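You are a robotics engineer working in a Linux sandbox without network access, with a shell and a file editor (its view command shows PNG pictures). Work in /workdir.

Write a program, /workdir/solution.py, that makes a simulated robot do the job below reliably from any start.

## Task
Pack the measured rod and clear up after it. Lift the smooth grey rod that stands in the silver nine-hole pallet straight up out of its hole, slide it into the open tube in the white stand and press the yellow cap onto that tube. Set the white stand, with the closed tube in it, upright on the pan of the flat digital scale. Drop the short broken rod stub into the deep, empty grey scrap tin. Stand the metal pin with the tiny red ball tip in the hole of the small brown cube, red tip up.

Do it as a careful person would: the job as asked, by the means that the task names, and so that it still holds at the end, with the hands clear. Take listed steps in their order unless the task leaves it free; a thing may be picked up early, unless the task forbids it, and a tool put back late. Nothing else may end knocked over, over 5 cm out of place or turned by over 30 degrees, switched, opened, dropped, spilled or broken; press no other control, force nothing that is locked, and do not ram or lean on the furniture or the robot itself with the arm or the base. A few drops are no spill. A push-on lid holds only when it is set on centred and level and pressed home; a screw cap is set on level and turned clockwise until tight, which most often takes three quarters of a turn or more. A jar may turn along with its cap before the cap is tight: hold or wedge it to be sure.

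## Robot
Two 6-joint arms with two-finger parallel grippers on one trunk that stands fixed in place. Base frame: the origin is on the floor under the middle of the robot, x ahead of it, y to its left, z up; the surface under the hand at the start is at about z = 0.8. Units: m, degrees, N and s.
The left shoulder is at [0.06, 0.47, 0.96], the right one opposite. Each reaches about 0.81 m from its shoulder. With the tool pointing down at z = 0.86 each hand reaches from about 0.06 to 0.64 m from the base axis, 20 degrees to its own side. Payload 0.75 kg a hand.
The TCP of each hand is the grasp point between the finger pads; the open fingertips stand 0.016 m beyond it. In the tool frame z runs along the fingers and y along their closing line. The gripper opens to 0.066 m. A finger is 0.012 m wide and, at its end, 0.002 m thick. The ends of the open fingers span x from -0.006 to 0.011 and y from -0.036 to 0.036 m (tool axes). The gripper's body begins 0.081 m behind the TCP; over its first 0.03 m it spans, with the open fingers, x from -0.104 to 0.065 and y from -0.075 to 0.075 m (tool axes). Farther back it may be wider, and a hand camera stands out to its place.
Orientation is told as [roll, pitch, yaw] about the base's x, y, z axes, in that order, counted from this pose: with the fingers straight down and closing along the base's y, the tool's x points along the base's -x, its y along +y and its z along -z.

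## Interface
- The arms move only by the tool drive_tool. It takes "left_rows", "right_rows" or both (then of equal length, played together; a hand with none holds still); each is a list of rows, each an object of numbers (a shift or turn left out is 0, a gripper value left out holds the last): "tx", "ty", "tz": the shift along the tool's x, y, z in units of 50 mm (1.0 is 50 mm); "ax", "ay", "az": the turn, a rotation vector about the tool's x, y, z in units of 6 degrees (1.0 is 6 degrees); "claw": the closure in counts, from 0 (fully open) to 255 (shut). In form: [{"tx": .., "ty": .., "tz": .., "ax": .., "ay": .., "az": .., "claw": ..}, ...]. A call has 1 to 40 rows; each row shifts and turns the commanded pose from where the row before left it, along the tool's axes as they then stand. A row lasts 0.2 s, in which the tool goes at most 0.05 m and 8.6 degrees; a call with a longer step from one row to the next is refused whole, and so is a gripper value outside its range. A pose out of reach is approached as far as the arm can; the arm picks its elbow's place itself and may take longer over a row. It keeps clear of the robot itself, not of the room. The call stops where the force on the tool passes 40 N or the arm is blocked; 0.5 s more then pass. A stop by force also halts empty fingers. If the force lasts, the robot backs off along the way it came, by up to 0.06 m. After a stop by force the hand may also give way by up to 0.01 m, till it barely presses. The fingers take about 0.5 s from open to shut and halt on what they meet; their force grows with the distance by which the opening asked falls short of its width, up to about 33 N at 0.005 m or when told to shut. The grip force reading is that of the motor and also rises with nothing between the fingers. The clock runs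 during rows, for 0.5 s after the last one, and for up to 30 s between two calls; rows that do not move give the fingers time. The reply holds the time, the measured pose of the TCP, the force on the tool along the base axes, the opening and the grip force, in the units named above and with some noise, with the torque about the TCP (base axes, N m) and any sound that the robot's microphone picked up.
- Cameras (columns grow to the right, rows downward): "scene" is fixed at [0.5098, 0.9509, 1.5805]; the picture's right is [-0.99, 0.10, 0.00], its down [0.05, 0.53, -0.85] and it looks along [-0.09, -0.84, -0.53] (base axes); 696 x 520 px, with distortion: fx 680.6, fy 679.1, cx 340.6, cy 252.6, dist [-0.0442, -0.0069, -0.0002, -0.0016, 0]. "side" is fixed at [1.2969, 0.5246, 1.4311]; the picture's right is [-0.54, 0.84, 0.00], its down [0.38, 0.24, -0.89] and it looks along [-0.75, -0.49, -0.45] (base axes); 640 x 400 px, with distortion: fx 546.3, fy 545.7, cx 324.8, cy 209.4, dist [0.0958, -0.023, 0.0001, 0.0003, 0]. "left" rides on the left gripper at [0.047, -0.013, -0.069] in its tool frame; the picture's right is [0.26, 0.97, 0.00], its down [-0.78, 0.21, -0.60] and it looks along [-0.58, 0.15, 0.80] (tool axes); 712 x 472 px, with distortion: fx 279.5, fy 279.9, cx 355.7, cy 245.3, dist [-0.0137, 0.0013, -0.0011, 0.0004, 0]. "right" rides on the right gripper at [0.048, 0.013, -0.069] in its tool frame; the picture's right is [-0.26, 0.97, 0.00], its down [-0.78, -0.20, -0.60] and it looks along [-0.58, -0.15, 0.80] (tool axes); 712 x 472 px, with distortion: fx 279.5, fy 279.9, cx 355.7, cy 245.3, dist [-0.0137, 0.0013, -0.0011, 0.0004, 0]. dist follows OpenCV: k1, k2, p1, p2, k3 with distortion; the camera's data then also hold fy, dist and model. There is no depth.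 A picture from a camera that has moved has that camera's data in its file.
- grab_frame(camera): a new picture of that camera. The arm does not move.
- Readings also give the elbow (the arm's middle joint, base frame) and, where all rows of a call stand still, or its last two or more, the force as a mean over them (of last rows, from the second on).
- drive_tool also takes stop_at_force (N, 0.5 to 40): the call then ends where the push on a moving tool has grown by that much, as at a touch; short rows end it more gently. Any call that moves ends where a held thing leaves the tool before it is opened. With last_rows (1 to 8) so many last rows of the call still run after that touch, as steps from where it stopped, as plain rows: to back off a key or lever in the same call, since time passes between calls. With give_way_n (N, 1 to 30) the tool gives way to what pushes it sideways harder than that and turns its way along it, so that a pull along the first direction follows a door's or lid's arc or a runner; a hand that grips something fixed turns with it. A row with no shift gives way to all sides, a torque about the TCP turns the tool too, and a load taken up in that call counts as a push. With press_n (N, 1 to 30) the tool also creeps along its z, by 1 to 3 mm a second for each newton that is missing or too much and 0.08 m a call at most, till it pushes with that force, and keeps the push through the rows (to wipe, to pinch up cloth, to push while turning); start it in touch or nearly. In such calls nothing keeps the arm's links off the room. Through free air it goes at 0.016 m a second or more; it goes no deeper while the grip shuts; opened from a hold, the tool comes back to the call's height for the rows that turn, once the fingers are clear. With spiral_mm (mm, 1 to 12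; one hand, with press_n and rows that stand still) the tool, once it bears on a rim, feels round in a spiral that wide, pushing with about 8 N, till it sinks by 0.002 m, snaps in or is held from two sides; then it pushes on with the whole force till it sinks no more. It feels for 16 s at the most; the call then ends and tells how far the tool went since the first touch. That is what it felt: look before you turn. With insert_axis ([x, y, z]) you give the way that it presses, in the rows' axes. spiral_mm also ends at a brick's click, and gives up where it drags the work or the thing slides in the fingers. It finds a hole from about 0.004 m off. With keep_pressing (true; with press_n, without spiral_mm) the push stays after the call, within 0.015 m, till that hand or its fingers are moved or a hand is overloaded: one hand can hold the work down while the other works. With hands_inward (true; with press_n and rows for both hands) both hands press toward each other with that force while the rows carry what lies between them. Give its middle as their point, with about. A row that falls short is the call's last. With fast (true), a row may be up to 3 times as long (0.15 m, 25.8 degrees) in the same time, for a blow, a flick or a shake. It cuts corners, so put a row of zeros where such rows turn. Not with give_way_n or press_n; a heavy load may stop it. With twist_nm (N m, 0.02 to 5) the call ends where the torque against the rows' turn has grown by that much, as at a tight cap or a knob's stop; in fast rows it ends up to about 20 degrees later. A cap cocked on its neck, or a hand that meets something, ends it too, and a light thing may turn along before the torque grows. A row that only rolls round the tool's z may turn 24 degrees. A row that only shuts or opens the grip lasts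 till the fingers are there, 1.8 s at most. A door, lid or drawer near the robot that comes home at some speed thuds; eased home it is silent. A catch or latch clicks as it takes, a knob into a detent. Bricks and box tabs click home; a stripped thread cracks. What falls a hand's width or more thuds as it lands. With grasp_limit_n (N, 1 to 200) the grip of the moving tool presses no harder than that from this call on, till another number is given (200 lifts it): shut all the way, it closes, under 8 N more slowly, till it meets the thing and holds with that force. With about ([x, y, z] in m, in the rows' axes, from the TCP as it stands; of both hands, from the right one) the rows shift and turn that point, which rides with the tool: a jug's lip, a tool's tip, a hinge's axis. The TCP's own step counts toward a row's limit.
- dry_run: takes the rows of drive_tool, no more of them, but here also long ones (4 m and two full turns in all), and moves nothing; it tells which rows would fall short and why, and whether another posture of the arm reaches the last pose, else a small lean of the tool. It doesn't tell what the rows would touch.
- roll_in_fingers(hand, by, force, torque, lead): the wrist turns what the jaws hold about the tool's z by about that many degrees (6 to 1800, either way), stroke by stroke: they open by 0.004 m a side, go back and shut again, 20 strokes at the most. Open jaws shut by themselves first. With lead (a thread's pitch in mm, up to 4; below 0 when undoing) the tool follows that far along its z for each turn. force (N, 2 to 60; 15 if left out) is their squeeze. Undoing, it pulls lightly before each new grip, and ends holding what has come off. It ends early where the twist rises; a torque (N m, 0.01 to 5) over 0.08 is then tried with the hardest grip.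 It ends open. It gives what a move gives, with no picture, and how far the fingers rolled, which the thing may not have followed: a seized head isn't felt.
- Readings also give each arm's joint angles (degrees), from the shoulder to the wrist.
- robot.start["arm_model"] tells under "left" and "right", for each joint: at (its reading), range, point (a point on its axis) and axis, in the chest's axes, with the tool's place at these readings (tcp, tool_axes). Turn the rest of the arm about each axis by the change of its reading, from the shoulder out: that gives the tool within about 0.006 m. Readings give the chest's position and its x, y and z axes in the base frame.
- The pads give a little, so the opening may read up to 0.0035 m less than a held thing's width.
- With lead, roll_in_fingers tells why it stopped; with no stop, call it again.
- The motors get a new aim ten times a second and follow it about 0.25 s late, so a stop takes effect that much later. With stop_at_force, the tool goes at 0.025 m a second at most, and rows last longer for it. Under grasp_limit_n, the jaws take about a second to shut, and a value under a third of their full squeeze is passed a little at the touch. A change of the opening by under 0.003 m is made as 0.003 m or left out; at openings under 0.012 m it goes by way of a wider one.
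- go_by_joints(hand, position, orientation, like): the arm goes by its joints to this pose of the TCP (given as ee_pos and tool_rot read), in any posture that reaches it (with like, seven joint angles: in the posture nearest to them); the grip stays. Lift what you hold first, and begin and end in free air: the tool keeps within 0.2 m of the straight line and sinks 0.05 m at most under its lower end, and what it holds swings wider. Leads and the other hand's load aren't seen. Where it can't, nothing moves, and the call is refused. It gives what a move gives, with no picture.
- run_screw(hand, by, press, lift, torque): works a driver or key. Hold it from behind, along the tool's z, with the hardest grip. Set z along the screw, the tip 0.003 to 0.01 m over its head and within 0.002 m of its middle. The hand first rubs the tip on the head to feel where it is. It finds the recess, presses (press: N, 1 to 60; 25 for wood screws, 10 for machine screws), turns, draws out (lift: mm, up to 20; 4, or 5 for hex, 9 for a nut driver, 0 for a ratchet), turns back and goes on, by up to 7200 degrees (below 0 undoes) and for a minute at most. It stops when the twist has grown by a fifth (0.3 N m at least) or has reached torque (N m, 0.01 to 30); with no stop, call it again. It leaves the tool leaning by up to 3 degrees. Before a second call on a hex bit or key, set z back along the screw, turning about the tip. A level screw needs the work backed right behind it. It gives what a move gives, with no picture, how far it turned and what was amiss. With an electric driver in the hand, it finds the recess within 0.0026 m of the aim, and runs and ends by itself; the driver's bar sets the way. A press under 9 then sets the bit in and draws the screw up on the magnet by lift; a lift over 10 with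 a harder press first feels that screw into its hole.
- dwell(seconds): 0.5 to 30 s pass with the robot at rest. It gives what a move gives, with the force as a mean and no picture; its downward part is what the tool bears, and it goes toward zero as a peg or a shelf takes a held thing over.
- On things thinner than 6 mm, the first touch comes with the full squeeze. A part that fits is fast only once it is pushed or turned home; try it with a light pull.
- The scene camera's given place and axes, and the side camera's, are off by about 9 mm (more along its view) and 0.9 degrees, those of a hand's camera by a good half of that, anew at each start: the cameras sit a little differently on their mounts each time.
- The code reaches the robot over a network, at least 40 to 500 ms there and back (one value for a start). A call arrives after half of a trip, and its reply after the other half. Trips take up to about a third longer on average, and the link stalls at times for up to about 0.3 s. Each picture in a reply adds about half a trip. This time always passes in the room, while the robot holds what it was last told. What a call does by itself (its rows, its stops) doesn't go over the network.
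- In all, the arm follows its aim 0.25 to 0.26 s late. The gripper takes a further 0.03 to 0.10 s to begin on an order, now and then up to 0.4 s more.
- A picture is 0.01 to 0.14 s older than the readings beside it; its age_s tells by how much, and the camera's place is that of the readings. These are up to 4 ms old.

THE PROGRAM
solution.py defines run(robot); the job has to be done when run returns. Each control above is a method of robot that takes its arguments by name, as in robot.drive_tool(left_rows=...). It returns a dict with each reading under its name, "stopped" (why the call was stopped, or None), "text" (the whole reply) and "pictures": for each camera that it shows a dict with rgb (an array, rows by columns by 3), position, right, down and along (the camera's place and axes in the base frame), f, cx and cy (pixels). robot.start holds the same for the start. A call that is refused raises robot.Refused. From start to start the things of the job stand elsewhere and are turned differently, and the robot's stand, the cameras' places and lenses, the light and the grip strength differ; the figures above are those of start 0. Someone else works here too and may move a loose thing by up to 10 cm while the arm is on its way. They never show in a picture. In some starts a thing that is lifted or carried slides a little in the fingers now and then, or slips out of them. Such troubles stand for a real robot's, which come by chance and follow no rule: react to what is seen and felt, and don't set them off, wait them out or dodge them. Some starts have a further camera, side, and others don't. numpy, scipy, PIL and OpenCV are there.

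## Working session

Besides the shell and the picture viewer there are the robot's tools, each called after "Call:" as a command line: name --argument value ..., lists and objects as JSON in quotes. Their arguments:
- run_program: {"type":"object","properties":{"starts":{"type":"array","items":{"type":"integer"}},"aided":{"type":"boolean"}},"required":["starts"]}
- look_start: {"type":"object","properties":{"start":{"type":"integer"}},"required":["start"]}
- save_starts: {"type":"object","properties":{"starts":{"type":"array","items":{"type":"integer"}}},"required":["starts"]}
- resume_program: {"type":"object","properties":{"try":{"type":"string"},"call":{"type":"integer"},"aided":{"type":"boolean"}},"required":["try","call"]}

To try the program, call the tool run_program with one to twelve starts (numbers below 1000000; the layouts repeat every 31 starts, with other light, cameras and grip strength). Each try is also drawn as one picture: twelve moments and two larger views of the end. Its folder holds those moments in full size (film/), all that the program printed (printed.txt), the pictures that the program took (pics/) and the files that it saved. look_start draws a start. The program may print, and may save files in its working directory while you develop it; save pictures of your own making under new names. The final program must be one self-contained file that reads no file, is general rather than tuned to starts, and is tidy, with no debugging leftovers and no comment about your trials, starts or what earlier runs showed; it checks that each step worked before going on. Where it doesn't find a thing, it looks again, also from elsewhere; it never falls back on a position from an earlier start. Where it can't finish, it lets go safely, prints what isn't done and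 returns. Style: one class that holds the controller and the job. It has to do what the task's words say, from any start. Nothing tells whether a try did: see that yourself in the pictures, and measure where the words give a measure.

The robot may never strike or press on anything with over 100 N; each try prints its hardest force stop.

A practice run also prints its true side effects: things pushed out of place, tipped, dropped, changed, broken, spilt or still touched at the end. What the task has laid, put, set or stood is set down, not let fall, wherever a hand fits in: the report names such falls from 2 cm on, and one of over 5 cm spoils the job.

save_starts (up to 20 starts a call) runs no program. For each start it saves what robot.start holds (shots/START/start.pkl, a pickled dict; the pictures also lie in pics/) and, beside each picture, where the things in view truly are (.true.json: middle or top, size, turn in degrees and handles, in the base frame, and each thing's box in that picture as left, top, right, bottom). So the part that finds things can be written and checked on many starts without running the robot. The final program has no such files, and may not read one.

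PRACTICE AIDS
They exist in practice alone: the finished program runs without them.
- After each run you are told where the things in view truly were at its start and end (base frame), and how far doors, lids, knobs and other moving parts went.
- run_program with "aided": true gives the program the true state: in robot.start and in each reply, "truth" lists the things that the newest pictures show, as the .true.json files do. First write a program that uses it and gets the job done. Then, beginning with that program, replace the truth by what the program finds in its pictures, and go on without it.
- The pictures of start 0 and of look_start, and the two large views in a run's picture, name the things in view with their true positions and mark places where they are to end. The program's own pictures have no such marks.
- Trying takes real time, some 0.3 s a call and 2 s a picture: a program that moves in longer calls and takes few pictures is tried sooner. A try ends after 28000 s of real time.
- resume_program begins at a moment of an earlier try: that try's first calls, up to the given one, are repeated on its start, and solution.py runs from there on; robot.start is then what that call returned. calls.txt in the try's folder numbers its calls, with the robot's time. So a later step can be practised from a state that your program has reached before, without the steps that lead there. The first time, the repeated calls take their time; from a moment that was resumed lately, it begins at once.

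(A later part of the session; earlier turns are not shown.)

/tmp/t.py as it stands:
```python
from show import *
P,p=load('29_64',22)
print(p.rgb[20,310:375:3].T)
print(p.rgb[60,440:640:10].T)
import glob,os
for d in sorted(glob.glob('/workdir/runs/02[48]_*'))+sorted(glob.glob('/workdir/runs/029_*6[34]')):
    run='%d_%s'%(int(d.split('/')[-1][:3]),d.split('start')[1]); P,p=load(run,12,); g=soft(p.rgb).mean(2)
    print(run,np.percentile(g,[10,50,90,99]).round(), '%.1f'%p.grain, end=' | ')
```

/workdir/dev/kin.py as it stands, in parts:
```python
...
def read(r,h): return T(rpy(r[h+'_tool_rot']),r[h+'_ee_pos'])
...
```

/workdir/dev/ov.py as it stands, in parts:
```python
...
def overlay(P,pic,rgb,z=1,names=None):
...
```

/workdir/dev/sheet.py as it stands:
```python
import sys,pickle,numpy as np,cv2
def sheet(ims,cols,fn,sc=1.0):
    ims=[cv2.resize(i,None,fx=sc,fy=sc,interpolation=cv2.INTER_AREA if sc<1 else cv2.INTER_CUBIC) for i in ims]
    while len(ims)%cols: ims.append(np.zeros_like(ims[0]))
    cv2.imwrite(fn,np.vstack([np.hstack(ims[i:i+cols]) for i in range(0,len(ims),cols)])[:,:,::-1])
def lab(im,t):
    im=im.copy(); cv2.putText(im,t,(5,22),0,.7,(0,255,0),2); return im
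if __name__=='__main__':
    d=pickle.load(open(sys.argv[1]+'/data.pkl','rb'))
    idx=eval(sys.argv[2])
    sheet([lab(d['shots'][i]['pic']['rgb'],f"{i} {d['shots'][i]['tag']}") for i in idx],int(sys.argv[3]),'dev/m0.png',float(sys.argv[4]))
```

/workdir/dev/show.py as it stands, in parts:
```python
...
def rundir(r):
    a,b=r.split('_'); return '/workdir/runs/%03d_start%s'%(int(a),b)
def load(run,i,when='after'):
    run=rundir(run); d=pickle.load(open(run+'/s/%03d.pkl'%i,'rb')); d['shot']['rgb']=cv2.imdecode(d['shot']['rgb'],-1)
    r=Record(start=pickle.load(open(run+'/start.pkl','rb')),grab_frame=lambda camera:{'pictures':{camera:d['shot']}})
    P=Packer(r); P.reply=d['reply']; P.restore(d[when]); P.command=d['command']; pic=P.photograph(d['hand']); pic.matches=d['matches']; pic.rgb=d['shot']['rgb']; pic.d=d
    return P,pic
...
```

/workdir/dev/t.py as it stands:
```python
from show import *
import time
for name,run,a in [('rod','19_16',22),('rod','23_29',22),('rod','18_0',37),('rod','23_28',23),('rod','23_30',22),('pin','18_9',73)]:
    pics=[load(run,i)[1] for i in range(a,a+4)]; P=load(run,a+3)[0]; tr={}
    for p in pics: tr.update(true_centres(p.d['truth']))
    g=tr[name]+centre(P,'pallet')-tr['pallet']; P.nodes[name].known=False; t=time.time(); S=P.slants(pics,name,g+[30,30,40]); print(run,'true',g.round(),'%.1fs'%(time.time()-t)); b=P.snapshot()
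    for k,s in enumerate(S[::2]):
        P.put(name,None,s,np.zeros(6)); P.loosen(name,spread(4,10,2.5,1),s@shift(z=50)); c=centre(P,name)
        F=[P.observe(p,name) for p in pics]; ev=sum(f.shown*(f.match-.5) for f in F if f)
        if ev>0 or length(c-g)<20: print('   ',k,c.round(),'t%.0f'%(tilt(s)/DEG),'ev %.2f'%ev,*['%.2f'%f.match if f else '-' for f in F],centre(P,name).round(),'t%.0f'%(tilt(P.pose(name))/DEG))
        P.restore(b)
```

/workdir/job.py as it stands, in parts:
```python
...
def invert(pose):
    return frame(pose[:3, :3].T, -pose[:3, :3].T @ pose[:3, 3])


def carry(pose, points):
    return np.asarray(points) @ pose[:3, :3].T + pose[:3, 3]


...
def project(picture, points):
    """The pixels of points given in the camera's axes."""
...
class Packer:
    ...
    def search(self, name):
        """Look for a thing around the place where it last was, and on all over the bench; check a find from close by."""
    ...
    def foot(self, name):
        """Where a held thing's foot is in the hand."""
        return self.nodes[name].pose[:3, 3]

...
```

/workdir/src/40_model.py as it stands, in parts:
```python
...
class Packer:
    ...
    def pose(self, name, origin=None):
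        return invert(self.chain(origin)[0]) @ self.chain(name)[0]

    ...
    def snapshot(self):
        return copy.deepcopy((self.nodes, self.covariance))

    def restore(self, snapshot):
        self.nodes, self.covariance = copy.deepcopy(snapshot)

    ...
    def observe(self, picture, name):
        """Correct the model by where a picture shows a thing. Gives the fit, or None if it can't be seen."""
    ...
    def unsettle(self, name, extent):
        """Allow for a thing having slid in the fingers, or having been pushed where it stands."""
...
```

```bash
cd /workdir/dev; cat py; cp /tmp/t.py t.py; ./py t.py; echo; ALL=1 ./py ent.py rod 029 | grep -E '^29_(56|69|57|44|47) |^[01] ' | grep -v ' + model'
```

```text
#!/bin/bash
cd /workdir/dev; OMP_NUM_THREADS=1 PYTHONPATH=/workdir/dev:$PYTHONPATH exec python3 "$@"
[[161 223 230 220 163 231 250 241  84  42  46  40  53 178 253 255 255 255
  255 252 254 202]
 [166 230 239 229 171 241 254 245  91  47  51  47  60 187 255 255 255 255
  254 253 255 207]
 [172 234 244 235 179 249 254 251  97  52  58  53  67 195 255 255 255 255
  254 254 254 214]]
[[255 255 255 255 253 255 255 253 239 219 209 207 211 212 224 236 253 255
  230  69]
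 [254 255 255 255 253 255 255 253 249 227 217 213 218 220 232 242 255 255
  235  72]
 [255 255 255 253 253 255 255 253 255 233 222 219 223 226 237 249 255 255
  237  76]]
24_40 [ 30.  76. 200. 255.] 2.6 | 24_41 [ 34.  65. 145. 254.] 3.1 | 24_42 [ 22.  60. 167. 226.] 2.5 | 24_43 [ 32.  72. 185. 254.] 3.1 | 24_44 [ 31.  71. 188. 248.] 3.2 | 24_45 [ 35.  79. 202. 253.] 3.2 | 24_46 [ 33.  77. 156. 246.] 3.2 | 24_47 [ 25.  64. 182. 241.] 2.7 | 24_48 [ 31.  75. 196. 254.] 2.6 | 24_49 [ 30.  67. 164. 253.] 2.7 | 28_52 [ 38.  87. 210. 255.] 2.6 | 28_53 [ 37.  70. 182. 255.] 2.4 | 28_54 [ 32.  76. 193. 242.] 2.5 | 28_55 [ 30.  68. 177. 244.] 2.6 | 28_56 [ 29.  64. 187. 241.] 2.6 | 28_57 [ 27.  65. 147. 231.] 2.6 | 28_58 [ 36.  67. 175. 254.] 3.0 | 28_59 [ 29.  70. 176. 246.] 2.8 | 28_60 [ 34.  78. 222. 255.] 2.8 | 28_61 [ 31.  66. 178. 254.] 3.1 | 28_62 [ 21.  59. 180. 255.] 2.4 | 28_69 [ 21.  59. 176. 247.] 2.5 | 29_63 [ 36.  81. 197. 255.] 2.6 | 29_64 [ 36.  81. 219. 254.] 3.2 | 
29_44 218 - model at rim 0.2 0.0 err -1.3 -0.1 -0.1 sum -1.0 -0.1
29_44 247 - model at rim -0.1 -0.8 err 0.5 0.5 -0.1 sum 0.3 -0.3
29_47 164 - model at rim -1.2 -0.9 err 1.0 -0.2 -0.2 sum -0.2 -1.0
29_56 69 - model at rim 0.3 0.0 err 0.4 -0.6 0.2 sum 0.7 -0.6
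29_56 100 - model at rim 1.3 -0.3 err 0.7 -0.4 0.2 sum 2.0 -0.7
29_56 165 - model at rim 0.3 -0.0 err -0.8 -0.5 0.0 sum -0.5 -0.5
29_56 235 - model at rim 0.9 -0.6 err -0.8 0.2 0.2 sum 0.1 -0.3
29_56 297 - model at rim 0.9 0.8 err -0.8 -0.5 0.9 sum 0.2 0.4
29_57 70 - model at rim 0.8 -0.0 err 0.3 -0.1 0.0 sum 1.2 -0.1
29_57 103 - model at rim 3.4 0.7 err -0.7 -0.7 0.1 sum 2.7 -0.1
29_57 140 - model at rim 4.8 -0.3 err 0.1 -0.1 0.5 sum 4.8 -0.4
29_57 208 - model at rim 1.3 0.8 err 0.0 0.0 0.0 sum 1.3 0.8
29_57 237 - model at rim -0.3 -0.1 err 0.2 0.2 0.9 sum -0.1 0.1
29_57 266 - model at rim -3.2 0.1 err -0.8 0.2 1.1 sum -4.0 0.3
29_57 286 - model at rim -0.9 -1.4 err -0.8 0.3 0.9 sum -1.7 -1.0
29_69 73 - model at rim -0.6 1.8 err -0.6 -0.2 0.2 sum -1.2 1.6
29_69 137 - model at rim 1.3 -0.5 err 0.3 0.5 -0.2 sum 1.6 -0.0
29_69 224 - model at rim 1.3 0.9 err 0.1 0.4 -0.1 sum 1.5 1.2
29_69 256 - model at rim 0.9 -1.0 err 0.3 -0.0 -0.1 sum 1.1 -1.0
29_69 280 - model at rim -1.4 0.3 err 0.2 0.2 0.1 sum -1.2 0.5
1 36 [-0.19 -0.39 -0.43 -0.19 -0.05 -0.62 -0.59] [1.12 0.59 0.52 0.25 0.41 1.23 0.69]
0 20 [ 0.5  -0.02 -0.12 -0.05  0.23  0.39 -0.07] [1.65 0.74 0.61 0.35 0.4  1.79 0.71]
```

```bash
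cd /workdir/dev; cat > stall.py <<'EOF'
"pictures before and at the end of entries: stall.py name run..."
from show import *
import re
name=sys.argv[1]; tgt=TARGETS[name]; ims=[]; z=5; w=int(sys.argv[2])
for run in sys.argv[3:]:
    L=open(rundir(run)+'/log.txt').read().split('\n')
    for i,l in enumerate(L):
        if re.search(r'> enter \w+ '+name,l):
            pics=[]
            for m in L[i+1:]:
                if ' PIC ' in m: pics.append(int(m.split()[2]))
                if '< enter' in m or 'SETBACK' in m: ok='True' in m; break
            if len(pics)<2: continue
            P,pic=load(run,pics[1]); im=overlay(P,pic,pic.rgb,z,None); c=project(pic,carry(invert(P.pose(pic.camera)),P.top(tgt))).astype(int).clip(w)
            ims.append(lab(im[(c[1]-w)*z:(c[1]+w)*z,(c[0]-w)*z:(c[0]+w)*z].copy(),'%s:%d%s'%(run,pics[1],'+' if ok else '-')))
sheet(ims,8,'/workdir/dev/m0.png')
EOF
./py stall.py rod 24 29_56 29_69 29_57 29_44 >/dev/null
```

```text
(no output)
```

View /workdir/dev/m0.png

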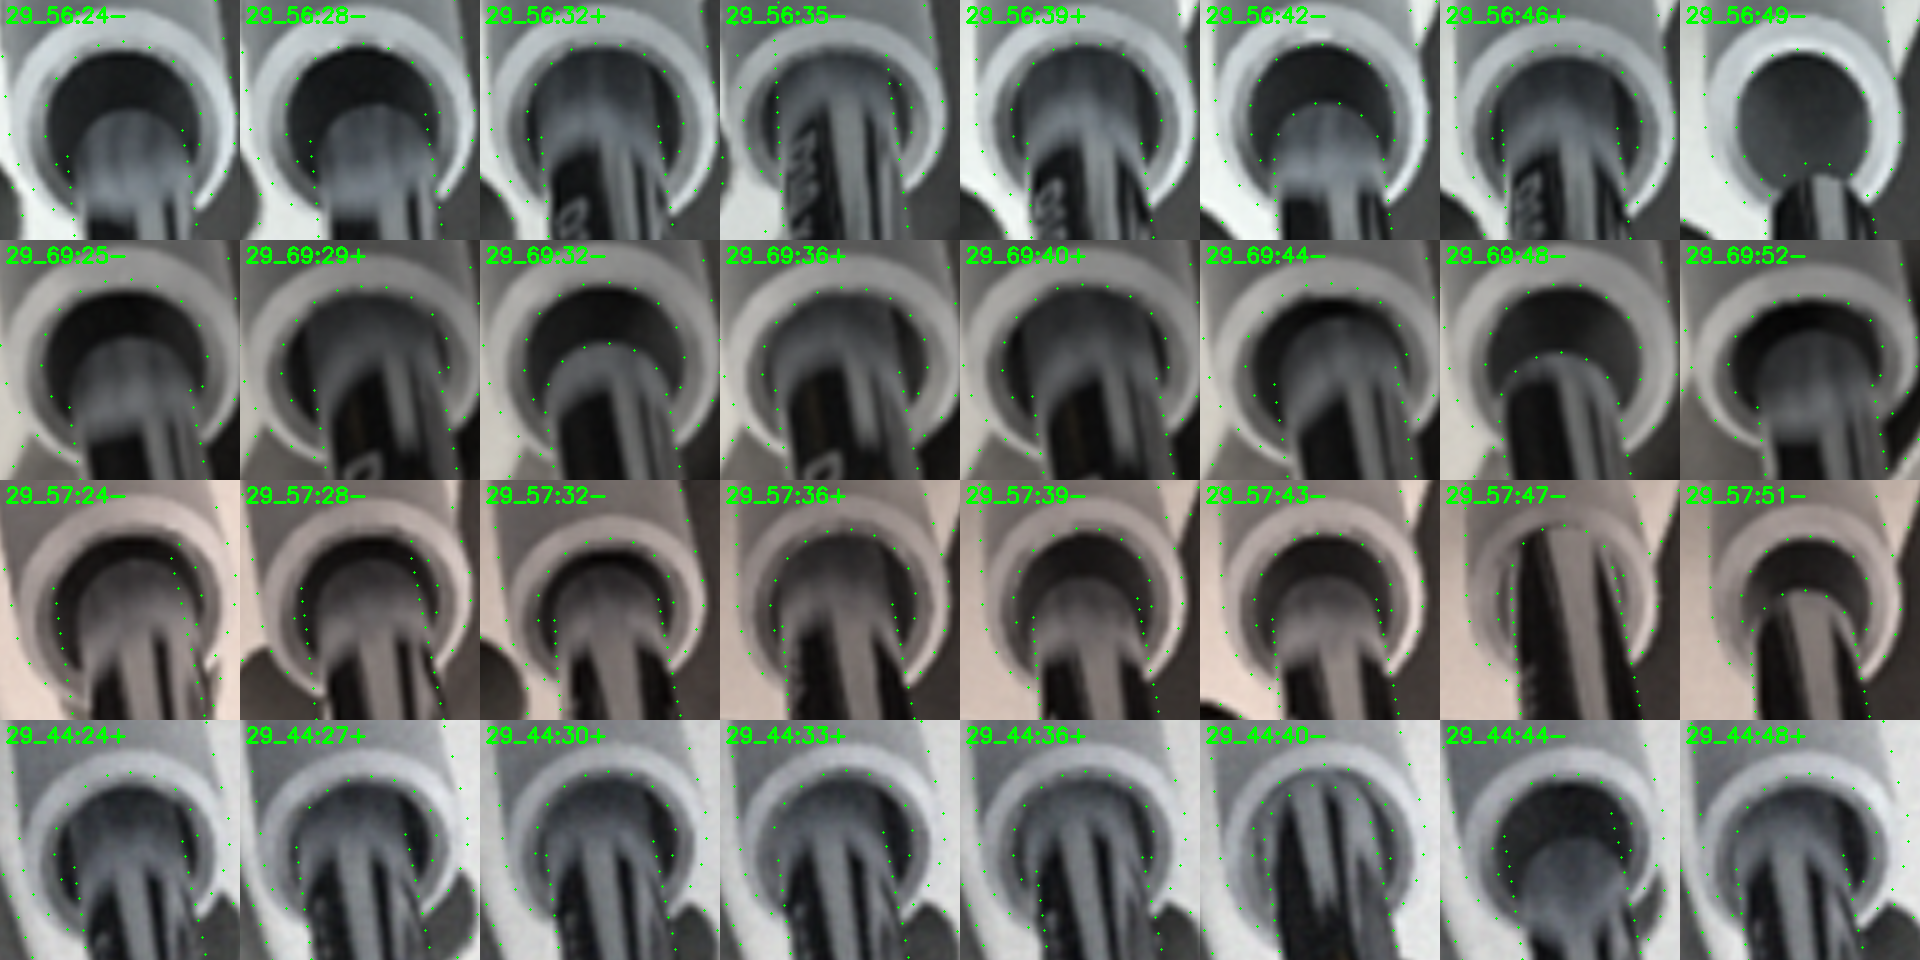

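```bash
cd /workdir/dev; sed -i 's/            P,pic=load(run,pics\[1\]); im=/            if ok and os.environ.get("MISS"): continue\n            for q in pics[int(os.environ.get("FROM",1)):2]:\n              P,pic=load(run,q); im=/; s/^            ims.append/              ims.append/; s/(run,pics\[1\],/(run,q,/; s/^import re/import re,os/' stall.py; MISS=1 FROM=0 ./py stall.py rod 24 24_44 24_47 28_52 28_56 28_57 28_69 29_47 >/dev/null
```

```text
(no output)
```

View /workdir/dev/m0.png

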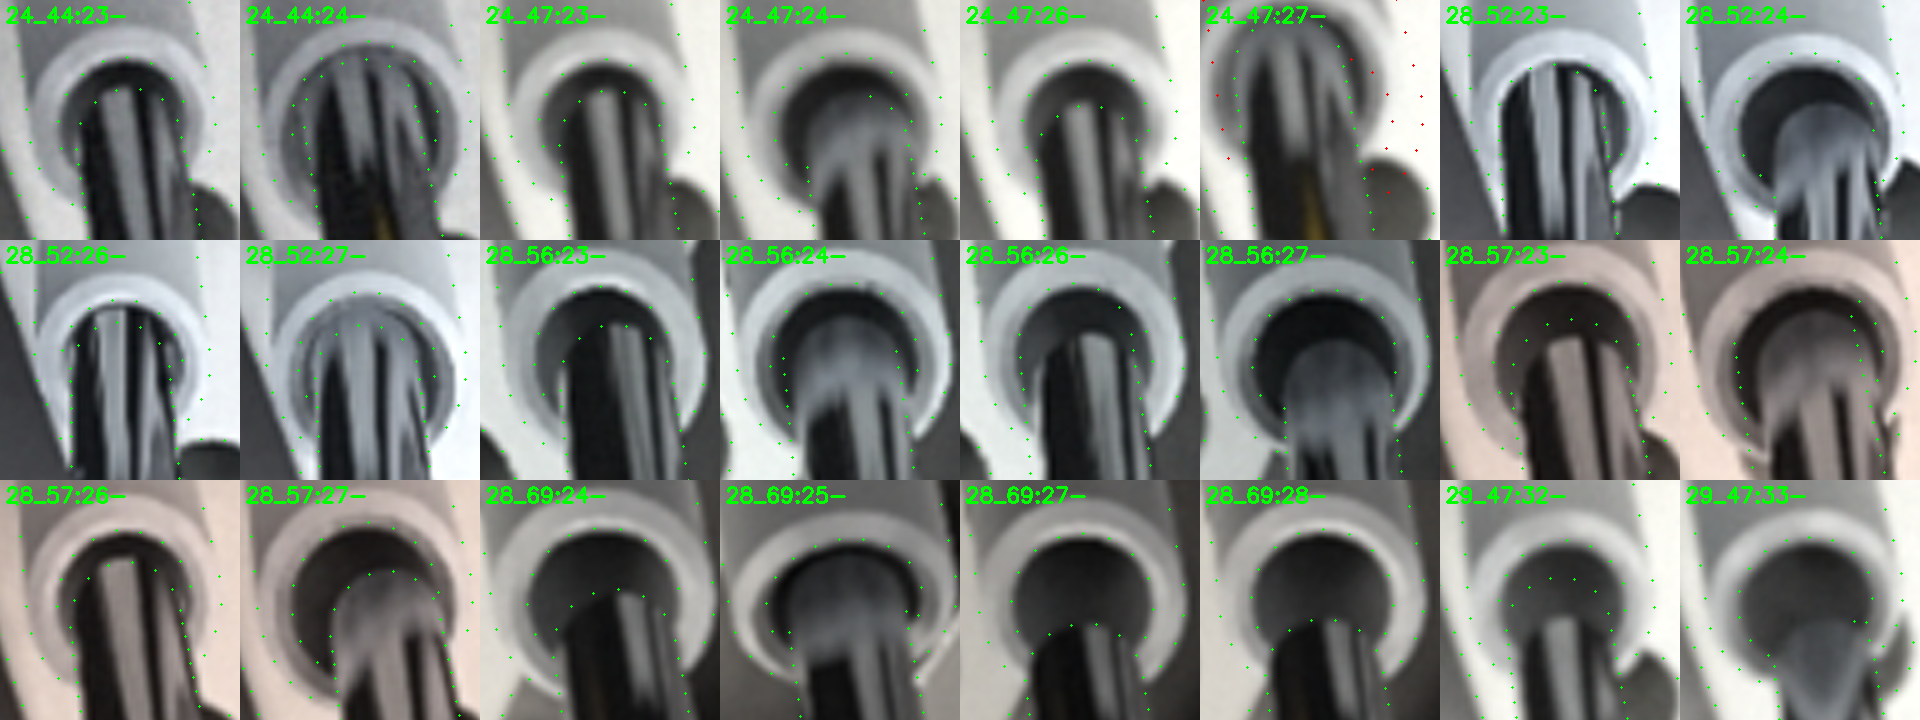

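```bash
cd /workdir/dev; cat > foot.py <<'EOF'
"the held thing's foot in the pictures from the pick to the first entry: foot.py name w runs"
from show import *
import re,os
name=sys.argv[1]; ims=[]; z=4; w=int(sys.argv[2])
for run in sys.argv[3:]:
    L=open(rundir(run)+'/log.txt').read().split('\n'); pics=[]; go=False
    for l in L:
        if ' PIC ' in l and name+' in hand' in l:
            pics.append(int(l.split()[2]))
            if go: break
        go|=bool(re.search(r'> enter \w+ '+name,l))
    for q in pics[1],pics[-1]:
        P,pic=load(run,q); im=overlay(P,pic,pic.rgb,z,[name]); c=project(pic,P.pose(name,pic.camera)[:3,3]).astype(int).clip(w)
        ims.append(lab(im[(c[1]-w)*z:(c[1]+w)*z,(c[0]-w)*z:(c[0]+w)*z].copy(),'%s:%d'%(run,q)))
sheet(ims,10,'/workdir/dev/m0.png')
EOF
./py foot.py rod 24 28_5{2,3,4,5,6,7,8,9} 28_6{0,1,2,9} 24_4{0,1,2,3,4,5,6,7} >/dev/null
```

```text
(no output)
```

View /workdir/dev/m0.png

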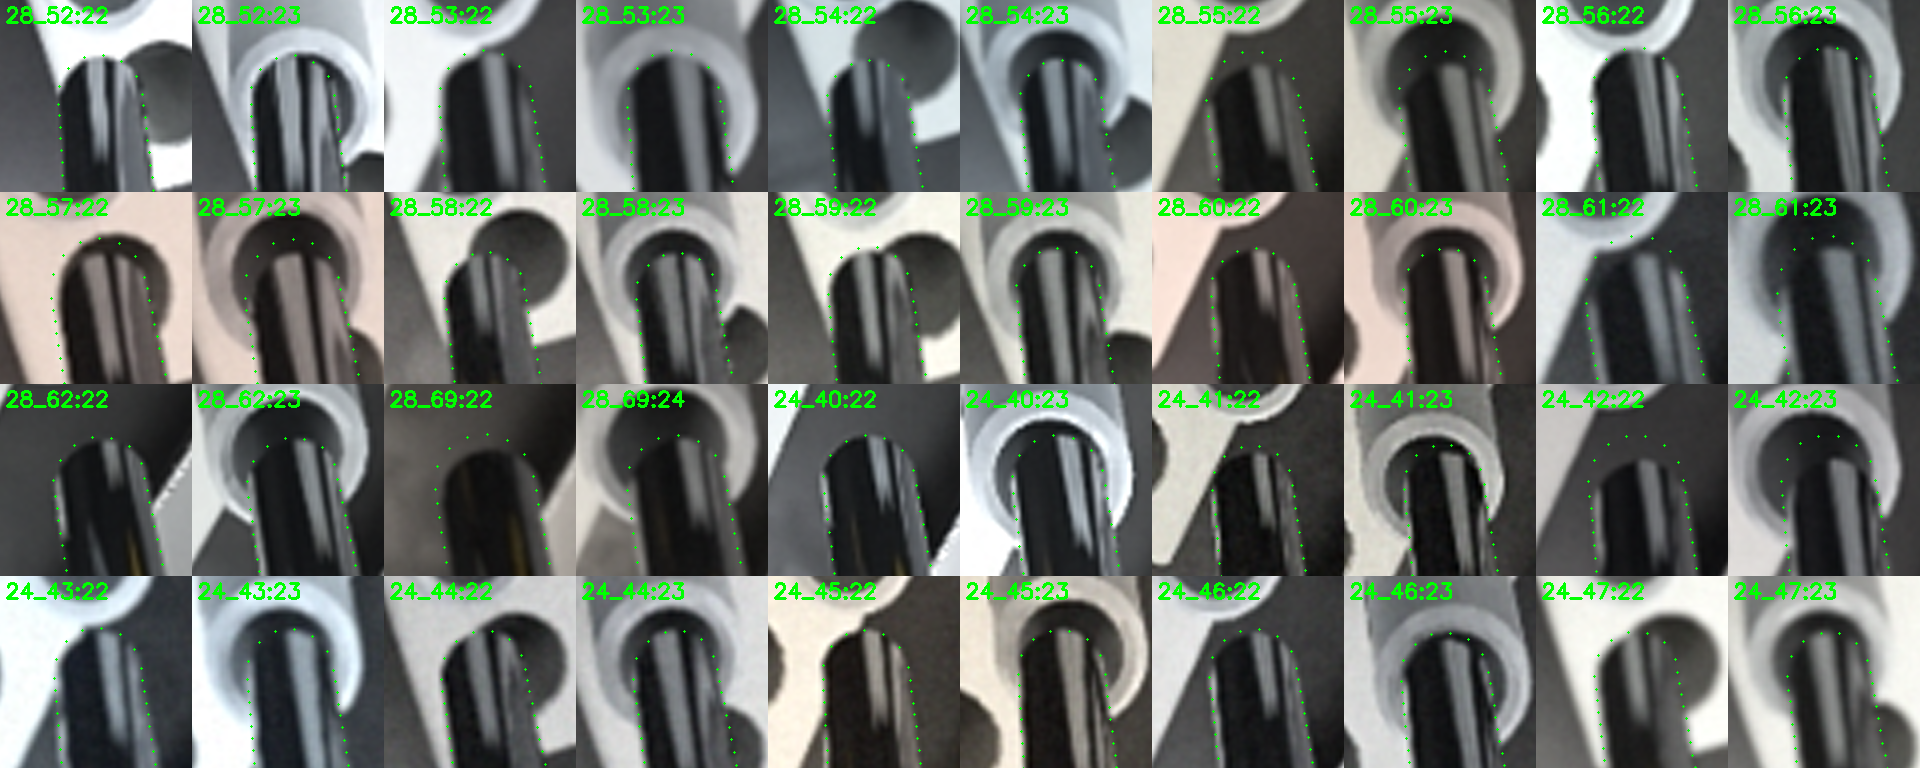

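```bash
cd /workdir/dev; cat > foot2.py <<'EOF'
"still against moved fits of the held thing: foot2.py name w runs"
from show import *
import re,os
name=sys.argv[1]; ims=[]; z=4; w=int(sys.argv[2])
for run in sys.argv[3:]:
    L=open(rundir(run)+'/log.txt').read().split('\n'); pics=[]; go=False
    for l in L:
        if ' PIC ' in l and name+' in hand' in l:
            pics.append(int(l.split()[2]))
            if go: break
        go|=bool(re.search(r'> enter \w+ '+name,l))
    out=run
    for q in pics[1],pics[-1]:
        P,pic=load(run,q,'before'); foot=lambda:project(pic,P.pose(name,pic.camera)[:3,3]); b=P.snapshot(); f0=foot()
        s=P.observe(pic,name); f1=foot(); P.restore(b); P.unsettle(name,1); m=P.observe(pic,name); f2=foot()
        out+=' | %d still %.2f s%4.1f d%4.1f moved %.2f s%4.1f d%4.1f'%(q,s.match,s.surprise,(f1-f0)[1],m.match,m.surprise,(f2-f0)[1])
        im=overlay(P,pic,pic.rgb,z,[name]); c=f0.astype(int).clip(w)
        ims.append(lab(im[(c[1]-w)*z:(c[1]+w)*z,(c[0]-w)*z:(c[0]+w)*z].copy(),'%s:%d'%(run,q)))
    print(out)
sheet(ims,240//w,'/workdir/dev/m0.png')
EOF
./py foot2.py rod 24 28_5{2,3,4,5,6,7,8,9} 28_6{0,1,2,9} 24_4{0,1,2,3,4,5,6,7}
```

```text
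28_52 | 22 still 0.91 s 2.1 d 2.9 moved 0.91 s 0.8 d 3.3 | 23 still 0.86 s 0.2 d 0.2 moved 0.83 s 0.2 d 0.5
28_53 | 22 still 0.88 s 0.3 d 0.8 moved 0.88 s 0.4 d 0.9 | 23 still 0.89 s 0.1 d 0.1 moved 0.90 s 0.2 d 0.3
28_54 | 22 still 0.72 s 4.1 d 0.8 moved 0.84 s 0.4 d 1.1 | 23 still 0.85 s 0.2 d-0.2 moved 0.83 s 0.2 d-0.3
28_55 | 22 still 0.79 s 0.7 d-0.6 moved 0.85 s 0.4 d-5.3 | 23 still 0.76 s 0.1 d 0.1 moved 0.84 s 0.2 d 3.5
28_56 | 22 still 0.59 s 0.1 d 0.0 moved 0.94 s 2.6 d-11.2 | 23 still 0.89 s 0.2 d-0.0 moved 0.89 s 0.2 d-0.0
28_57 | 22 still 0.89 s 1.6 d 1.2 moved 0.90 s 0.6 d 5.2 | 23 still 0.79 s 0.9 d 0.2 moved 0.84 s 1.1 d-6.7
28_58 | 22 still 0.84 s 1.1 d 1.5 moved 0.87 s 0.6 d 1.7 | 23 still 0.86 s 0.2 d 0.1 moved 0.87 s 0.3 d-5.9
28_59 | 22 still 0.92 s 1.7 d 2.7 moved 0.93 s 0.5 d 3.4 | 23 still 0.85 s 0.3 d 0.2 moved 0.88 s 0.9 d-4.2
28_60 | 22 still 0.91 s 0.1 d 0.7 moved 0.87 s 0.3 d-5.4 | 23 still 0.90 s 0.1 d 0.1 moved 0.92 s 0.3 d-5.1
28_61 | 22 still 0.44 s 0.8 d 0.0 moved 0.84 s 0.8 d-6.1 | 23 still 0.76 s 3.9 d 0.1 moved 0.85 s 0.3 d-10.7
28_62 | 22 still 0.89 s 0.6 d 1.1 moved 0.89 s 0.2 d 2.1 | 23 still 0.78 s 0.4 d 0.2 moved 0.81 s 1.1 d-9.5
28_69 | 22 still 0.69 s 2.8 d 0.6 moved 0.78 s 0.9 d 4.3 | 24 still 0.77 s 1.1 d 0.4 moved 0.77 s 0.4 d 1.9
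24_40 | 22 still 0.67 s 0.4 d 0.3 moved 0.77 s 0.1 d 4.7 | 23 still 0.82 s 0.4 d 0.0 moved 0.86 s 0.8 d-3.7
24_41 | 22 still 0.85 s 0.2 d-0.2 moved 0.85 s 0.1 d-2.3 | 23 still 0.89 s 0.1 d-0.2 moved 0.87 s 0.1 d-2.3
24_42 | 22 still 0.77 s 0.9 d 0.5 moved 0.82 s 0.2 d 6.5 | 23 still 0.77 s 0.2 d-0.2 moved 0.89 s 0.2 d 5.8
24_43 | 22 still 0.90 s 0.1 d 0.0 moved 0.90 s 0.3 d 0.9 | 23 still 0.87 s 0.4 d 0.3 moved 0.88 s 0.9 d-5.3
24_44 | 22 still 0.81 s 0.8 d 1.4 moved 0.91 s 0.6 d 3.6 | 23 still 0.90 s 0.1 d 0.1 moved 0.91 s 0.2 d-6.1
24_45 | 22 still 0.83 s 0.4 d 0.2 moved 0.83 s 0.4 d 0.1 | 23 still 0.79 s 0.2 d-0.0 moved 0.75 s 0.4 d-3.8
24_46 | 22 still 0.75 s 4.5 d-0.7 moved 0.86 s 0.1 d-4.8 | 23 still 0.89 s 2.4 d-1.1 moved 0.92 s 0.2 d-1.7
24_47 | 22 still 0.89 s 0.9 d 1.4 moved 0.89 s 0.4 d 1.9 | 23 still 0.86 s 0.2 d 0.1 moved 0.92 s 1.1 d-5.6
```

View /workdir/dev/m0.png

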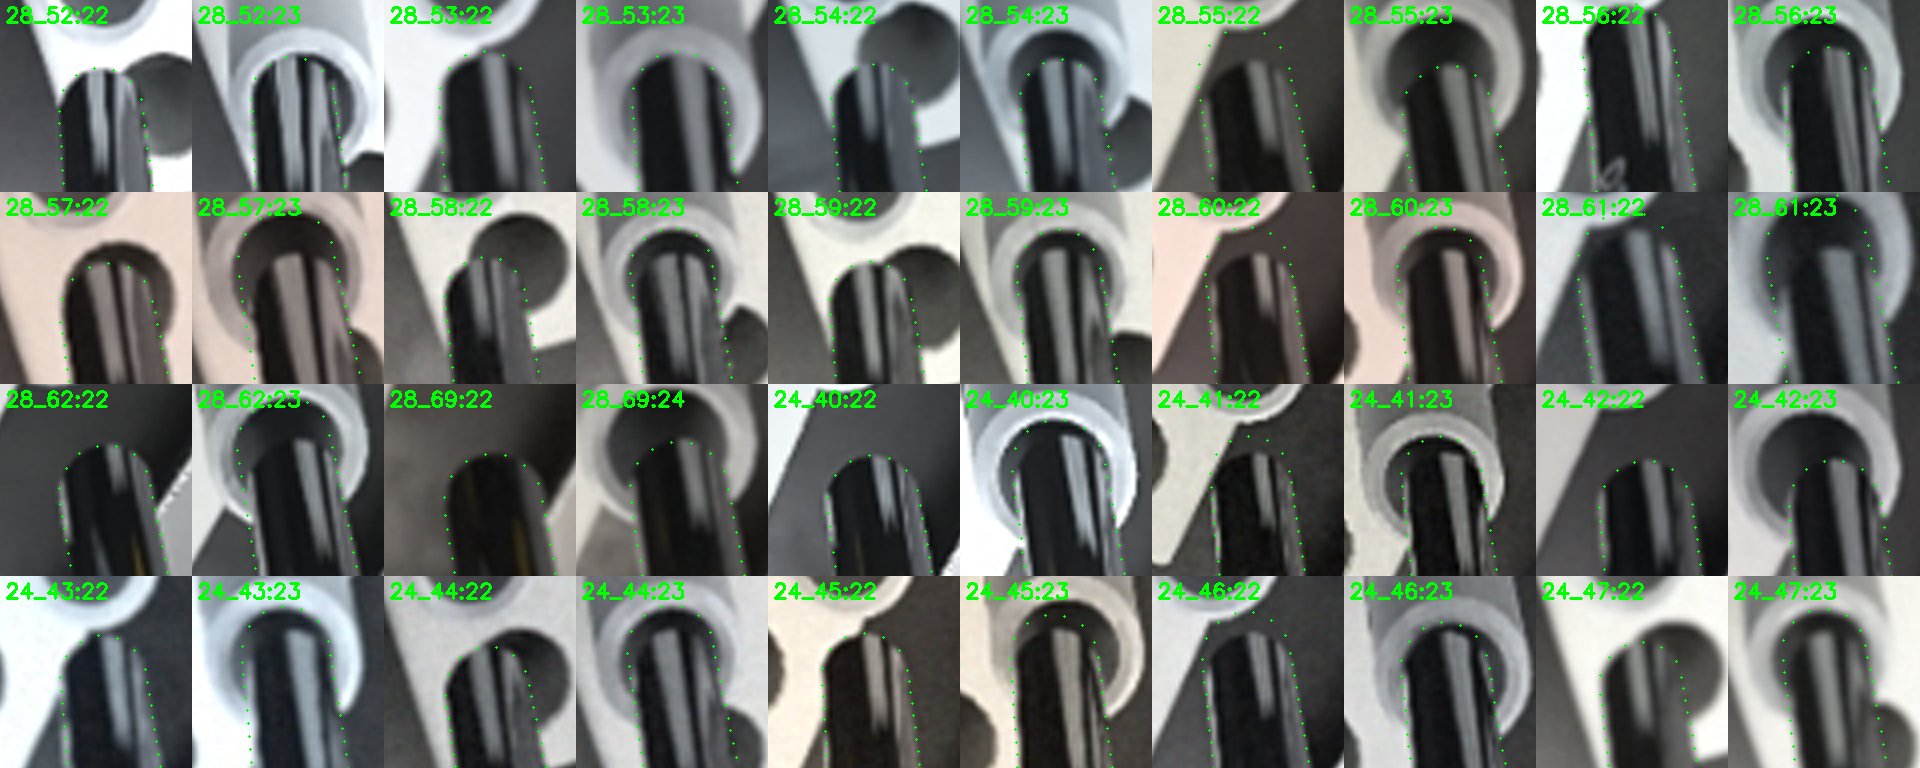

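```bash
cd /workdir/dev; sed -i 's/z=4; w=int(sys.argv\[2\])/w=int(sys.argv[2]); z=4 if w<30 else 2/; s/240\/\/w/960\/\/(w*z)/' foot2.py;  ./py foot2.py cap 60 28_5{2,3,4,5,6,7,8,9} 28_6{0,1,2,9} ; cp m0.png /tmp/cap.png; ./py foot2.py pin 24 28_5{2,3,4,5,6,7,8,9} 28_6{0,1,2}; ALL=1 ./py ent.py cap 024 028
```

```text
28_52 | 37 still 0.87 s 1.9 d-0.3 moved 0.87 s 0.4 d-0.6 | 38 still 0.86 s 0.1 d-0.1 moved 0.85 s 0.0 d-0.2
28_53 | 30 still 0.83 s 0.7 d-0.2 moved 0.83 s 0.1 d-0.5 | 31 still 0.78 s 0.3 d-0.1 moved 0.78 s 0.1 d-0.4
28_54 | 30 still 0.82 s 0.9 d-0.2 moved 0.82 s 0.4 d-0.4 | 31 still 0.80 s 0.4 d-0.1 moved 0.80 s 0.2 d-0.4
28_55 | 30 still 0.68 s 1.5 d-0.2 moved 0.68 s 0.5 d-0.7 | 31 still 0.67 s 0.5 d-0.1 moved 0.67 s 0.1 d-0.6
28_56 | 36 still 0.81 s 1.1 d-0.3 moved 0.81 s 0.3 d-0.7 | 37 still 0.77 s 0.7 d-0.1 moved 0.77 s 0.0 d-0.6
28_57 | 36 still 0.76 s 1.9 d-0.2 moved 0.76 s 0.3 d-0.9 | 37 still 0.76 s 0.4 d-0.1 moved 0.77 s 0.1 d-0.4
28_58 | 30 still 0.76 s 0.8 d-0.1 moved 0.76 s 0.3 d-0.5 | 31 still 0.70 s 0.1 d-0.0 moved 0.71 s 0.0 d-0.2
28_59 | 30 still 0.81 s 1.6 d-0.2 moved 0.81 s 0.4 d-0.8 | 31 still 0.75 s 0.1 d-0.1 moved 0.75 s 0.0 d-0.2
28_60 | 30 still 0.77 s 1.2 d-0.2 moved 0.77 s 0.4 d-0.5 | 31 still 0.77 s 0.2 d-0.0 moved 0.77 s 0.1 d-0.2
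28_61 | 30 still 0.78 s 0.9 d-0.2 moved 0.78 s 0.3 d-0.6 | 31 still 0.74 s 0.4 d-0.1 moved 0.74 s 0.0 d-0.5
28_62 | 30 still 0.78 s 2.7 d-0.3 moved 0.78 s 0.5 d-1.0 | 31 still 0.78 s 0.5 d-0.1 moved 0.78 s 0.1 d-0.4
28_69 | 37 still 0.84 s 1.9 d-0.3 moved 0.84 s 0.5 d-0.7 | 38 still 0.77 s 0.1 d-0.0 moved 0.77 s 0.1 d-0.1
28_52 | 58 still 0.77 s 1.0 d 0.0 moved 0.71 s 0.6 d 0.0 | 59 still 0.85 s 0.1 d-0.0 moved 0.87 s 0.4 d-0.1
28_53 | 51 still 0.78 s 0.9 d 0.0 moved 0.78 s 0.7 d 1.2 | 53 still 0.74 s 0.2 d-0.1 moved 0.81 s 0.3 d-0.1
28_54 | 51 still 0.55 s 1.3 d 0.0 moved 0.65 s 2.4 d 7.8 | 52 still 0.76 s 4.2 d-0.0 moved 0.68 s 3.1 d-3.8
28_55 | 54 still 0.64 s 0.3 d 0.1 moved 0.65 s 0.1 d 0.8 | 56 still 0.71 s 0.2 d-0.1 moved 0.71 s 0.1 d-0.0
28_56 | 57 still 0.65 s 0.8 d-0.1 moved 0.72 s 0.9 d 0.1 | 59 still 0.55 s 0.1 d 0.0 moved 0.72 s 0.7 d 2.9
28_57 | 86 still 0.75 s 0.9 d-0.0 moved 0.63 s 1.6 d 8.7 | 87 still 0.70 s 0.4 d-0.0 moved 0.77 s 0.4 d-3.0
28_58 | 55 still 0.70 s 0.2 d 0.1 moved 0.70 s 0.0 d 0.5 | 56 still 0.64 s 0.4 d-0.0 moved 0.80 s 0.1 d-2.9
28_59 | 61 still 0.77 s 0.5 d-0.0 moved 0.76 s 0.2 d 0.6 | 62 still 0.77 s 0.2 d-0.0 moved 0.79 s 0.4 d-3.9
28_60 | 57 still 0.79 s 0.7 d-0.1 moved 0.65 s 0.6 d 6.2 | 58 still 0.83 s 0.2 d-0.2 moved 0.86 s 0.1 d-1.8
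28_61 | 54 still 0.75 s 0.5 d-0.1 moved 0.65 s 1.7 d 9.2 | 55 still 0.77 s 0.3 d-0.1 moved 0.76 s 0.4 d-3.9
28_62 | 57 still 0.70 s 0.2 d 0.0 moved 0.72 s 0.2 d 1.2 | 58 still 0.70 s 0.4 d 0.1 moved 0.72 s 0.2 d 0.7
24_40 126 - model at rim -2.3 -0.2 err 0.7 0.0 0.1 sum -1.6 -0.2
24_40 167 + model at rim -2.3 0.1 err -0.2 0.1 0.7 sum -2.6 0.3
24_41 117 + model at rim -3.5 -0.5 err 0.4 -0.2 -0.1 sum -3.1 -0.8
24_42 118 + model at rim -2.1 1.0 err 0.6 0.2 0.1 sum -1.4 1.2
24_43 117 + model at rim -3.2 -0.4 err 0.5 -0.5 -0.3 sum -2.6 -0.9
24_44 151 + model at rim -2.7 -0.4 err 0.7 -0.3 0.1 sum -2.0 -0.6
24_45 121 + model at rim -3.2 -0.9 err 0.9 0.0 0.2 sum -2.2 -0.8
24_46 121 + model at rim -1.1 -0.2 err 1.0 0.2 0.2 sum -0.1 -0.1
24_47 184 + model at rim -3.8 0.4 err 0.9 -0.4 0.1 sum -2.9 0.0
24_48 120 + model at rim -3.8 -0.1 err 0.7 -0.4 -0.2 sum -3.1 -0.4
24_49 118 + model at rim -3.5 -0.0 err 0.5 0.1 0.3 sum -3.0 0.1
28_52 190 + model at rim -3.8 0.1 err 0.5 -0.2 -0.2 sum -3.3 -0.2
28_53 117 + model at rim -1.4 -1.5 err 0.3 -0.1 0.6 sum -1.1 -1.6
28_54 118 + model at rim -3.4 0.1 err 0.8 -0.3 -0.2 sum -2.5 -0.2
28_55 124 + model at rim -4.0 -0.2 err 0.8 -0.5 0.2 sum -3.2 -0.7
28_56 189 + model at rim -3.7 -0.2 err 0.2 -0.4 0.2 sum -3.5 -0.5
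28_57 190 - model at rim -4.5 -0.4 err 0.7 -0.2 -0.1 sum -3.9 -0.7
28_58 119 + model at rim -2.8 -1.2 err 0.8 -0.4 0.1 sum -2.0 -1.6
28_59 120 + model at rim -2.1 -0.1 err 0.9 0.1 -0.5 sum -1.3 0.0
28_60 122 - model at rim -2.4 -1.1 err 0.6 -0.7 -0.3 sum -1.8 -1.8
28_60 166 - model at rim -2.4 0.3 err -0.3 -0.5 -1.1 sum -2.7 -0.1
28_60 199 + model at rim -3.6 0.2 err 0.7 -0.7 -0.2 sum -2.9 -0.5
28_61 116 - model at rim -3.8 -0.1 err 0.3 -0.2 0.6 sum -3.5 -0.3
28_61 161 + model at rim -3.1 -0.5 err -1.0 -0.3 0.5 sum -4.0 -0.8
28_62 123 - model at rim 0.7 -0.4 err 0.2 -0.3 0.0 sum 0.9 -0.7
28_62 163 - model at rim -0.8 -0.3 err -1.4 -0.1 0.7 sum -2.2 -0.4
28_62 179 + model at rim -2.7 -0.4 err -0.7 -0.0 0.6 sum -3.4 -0.4
28_69 180 + model at rim 1.0 -0.0 err 0.4 -0.1 0.3 sum 1.5 -0.1
1 21 [-2.8  -0.22  0.47 -0.19  0.11 -2.33 -0.41] [1.16 0.52 0.51 0.26 0.31 1.25 0.61]
0 7 [-2.23 -0.34  0.12 -0.28 -0.   -2.11 -0.62] [1.62 0.41 0.71 0.22 0.56 1.46 0.54]
```

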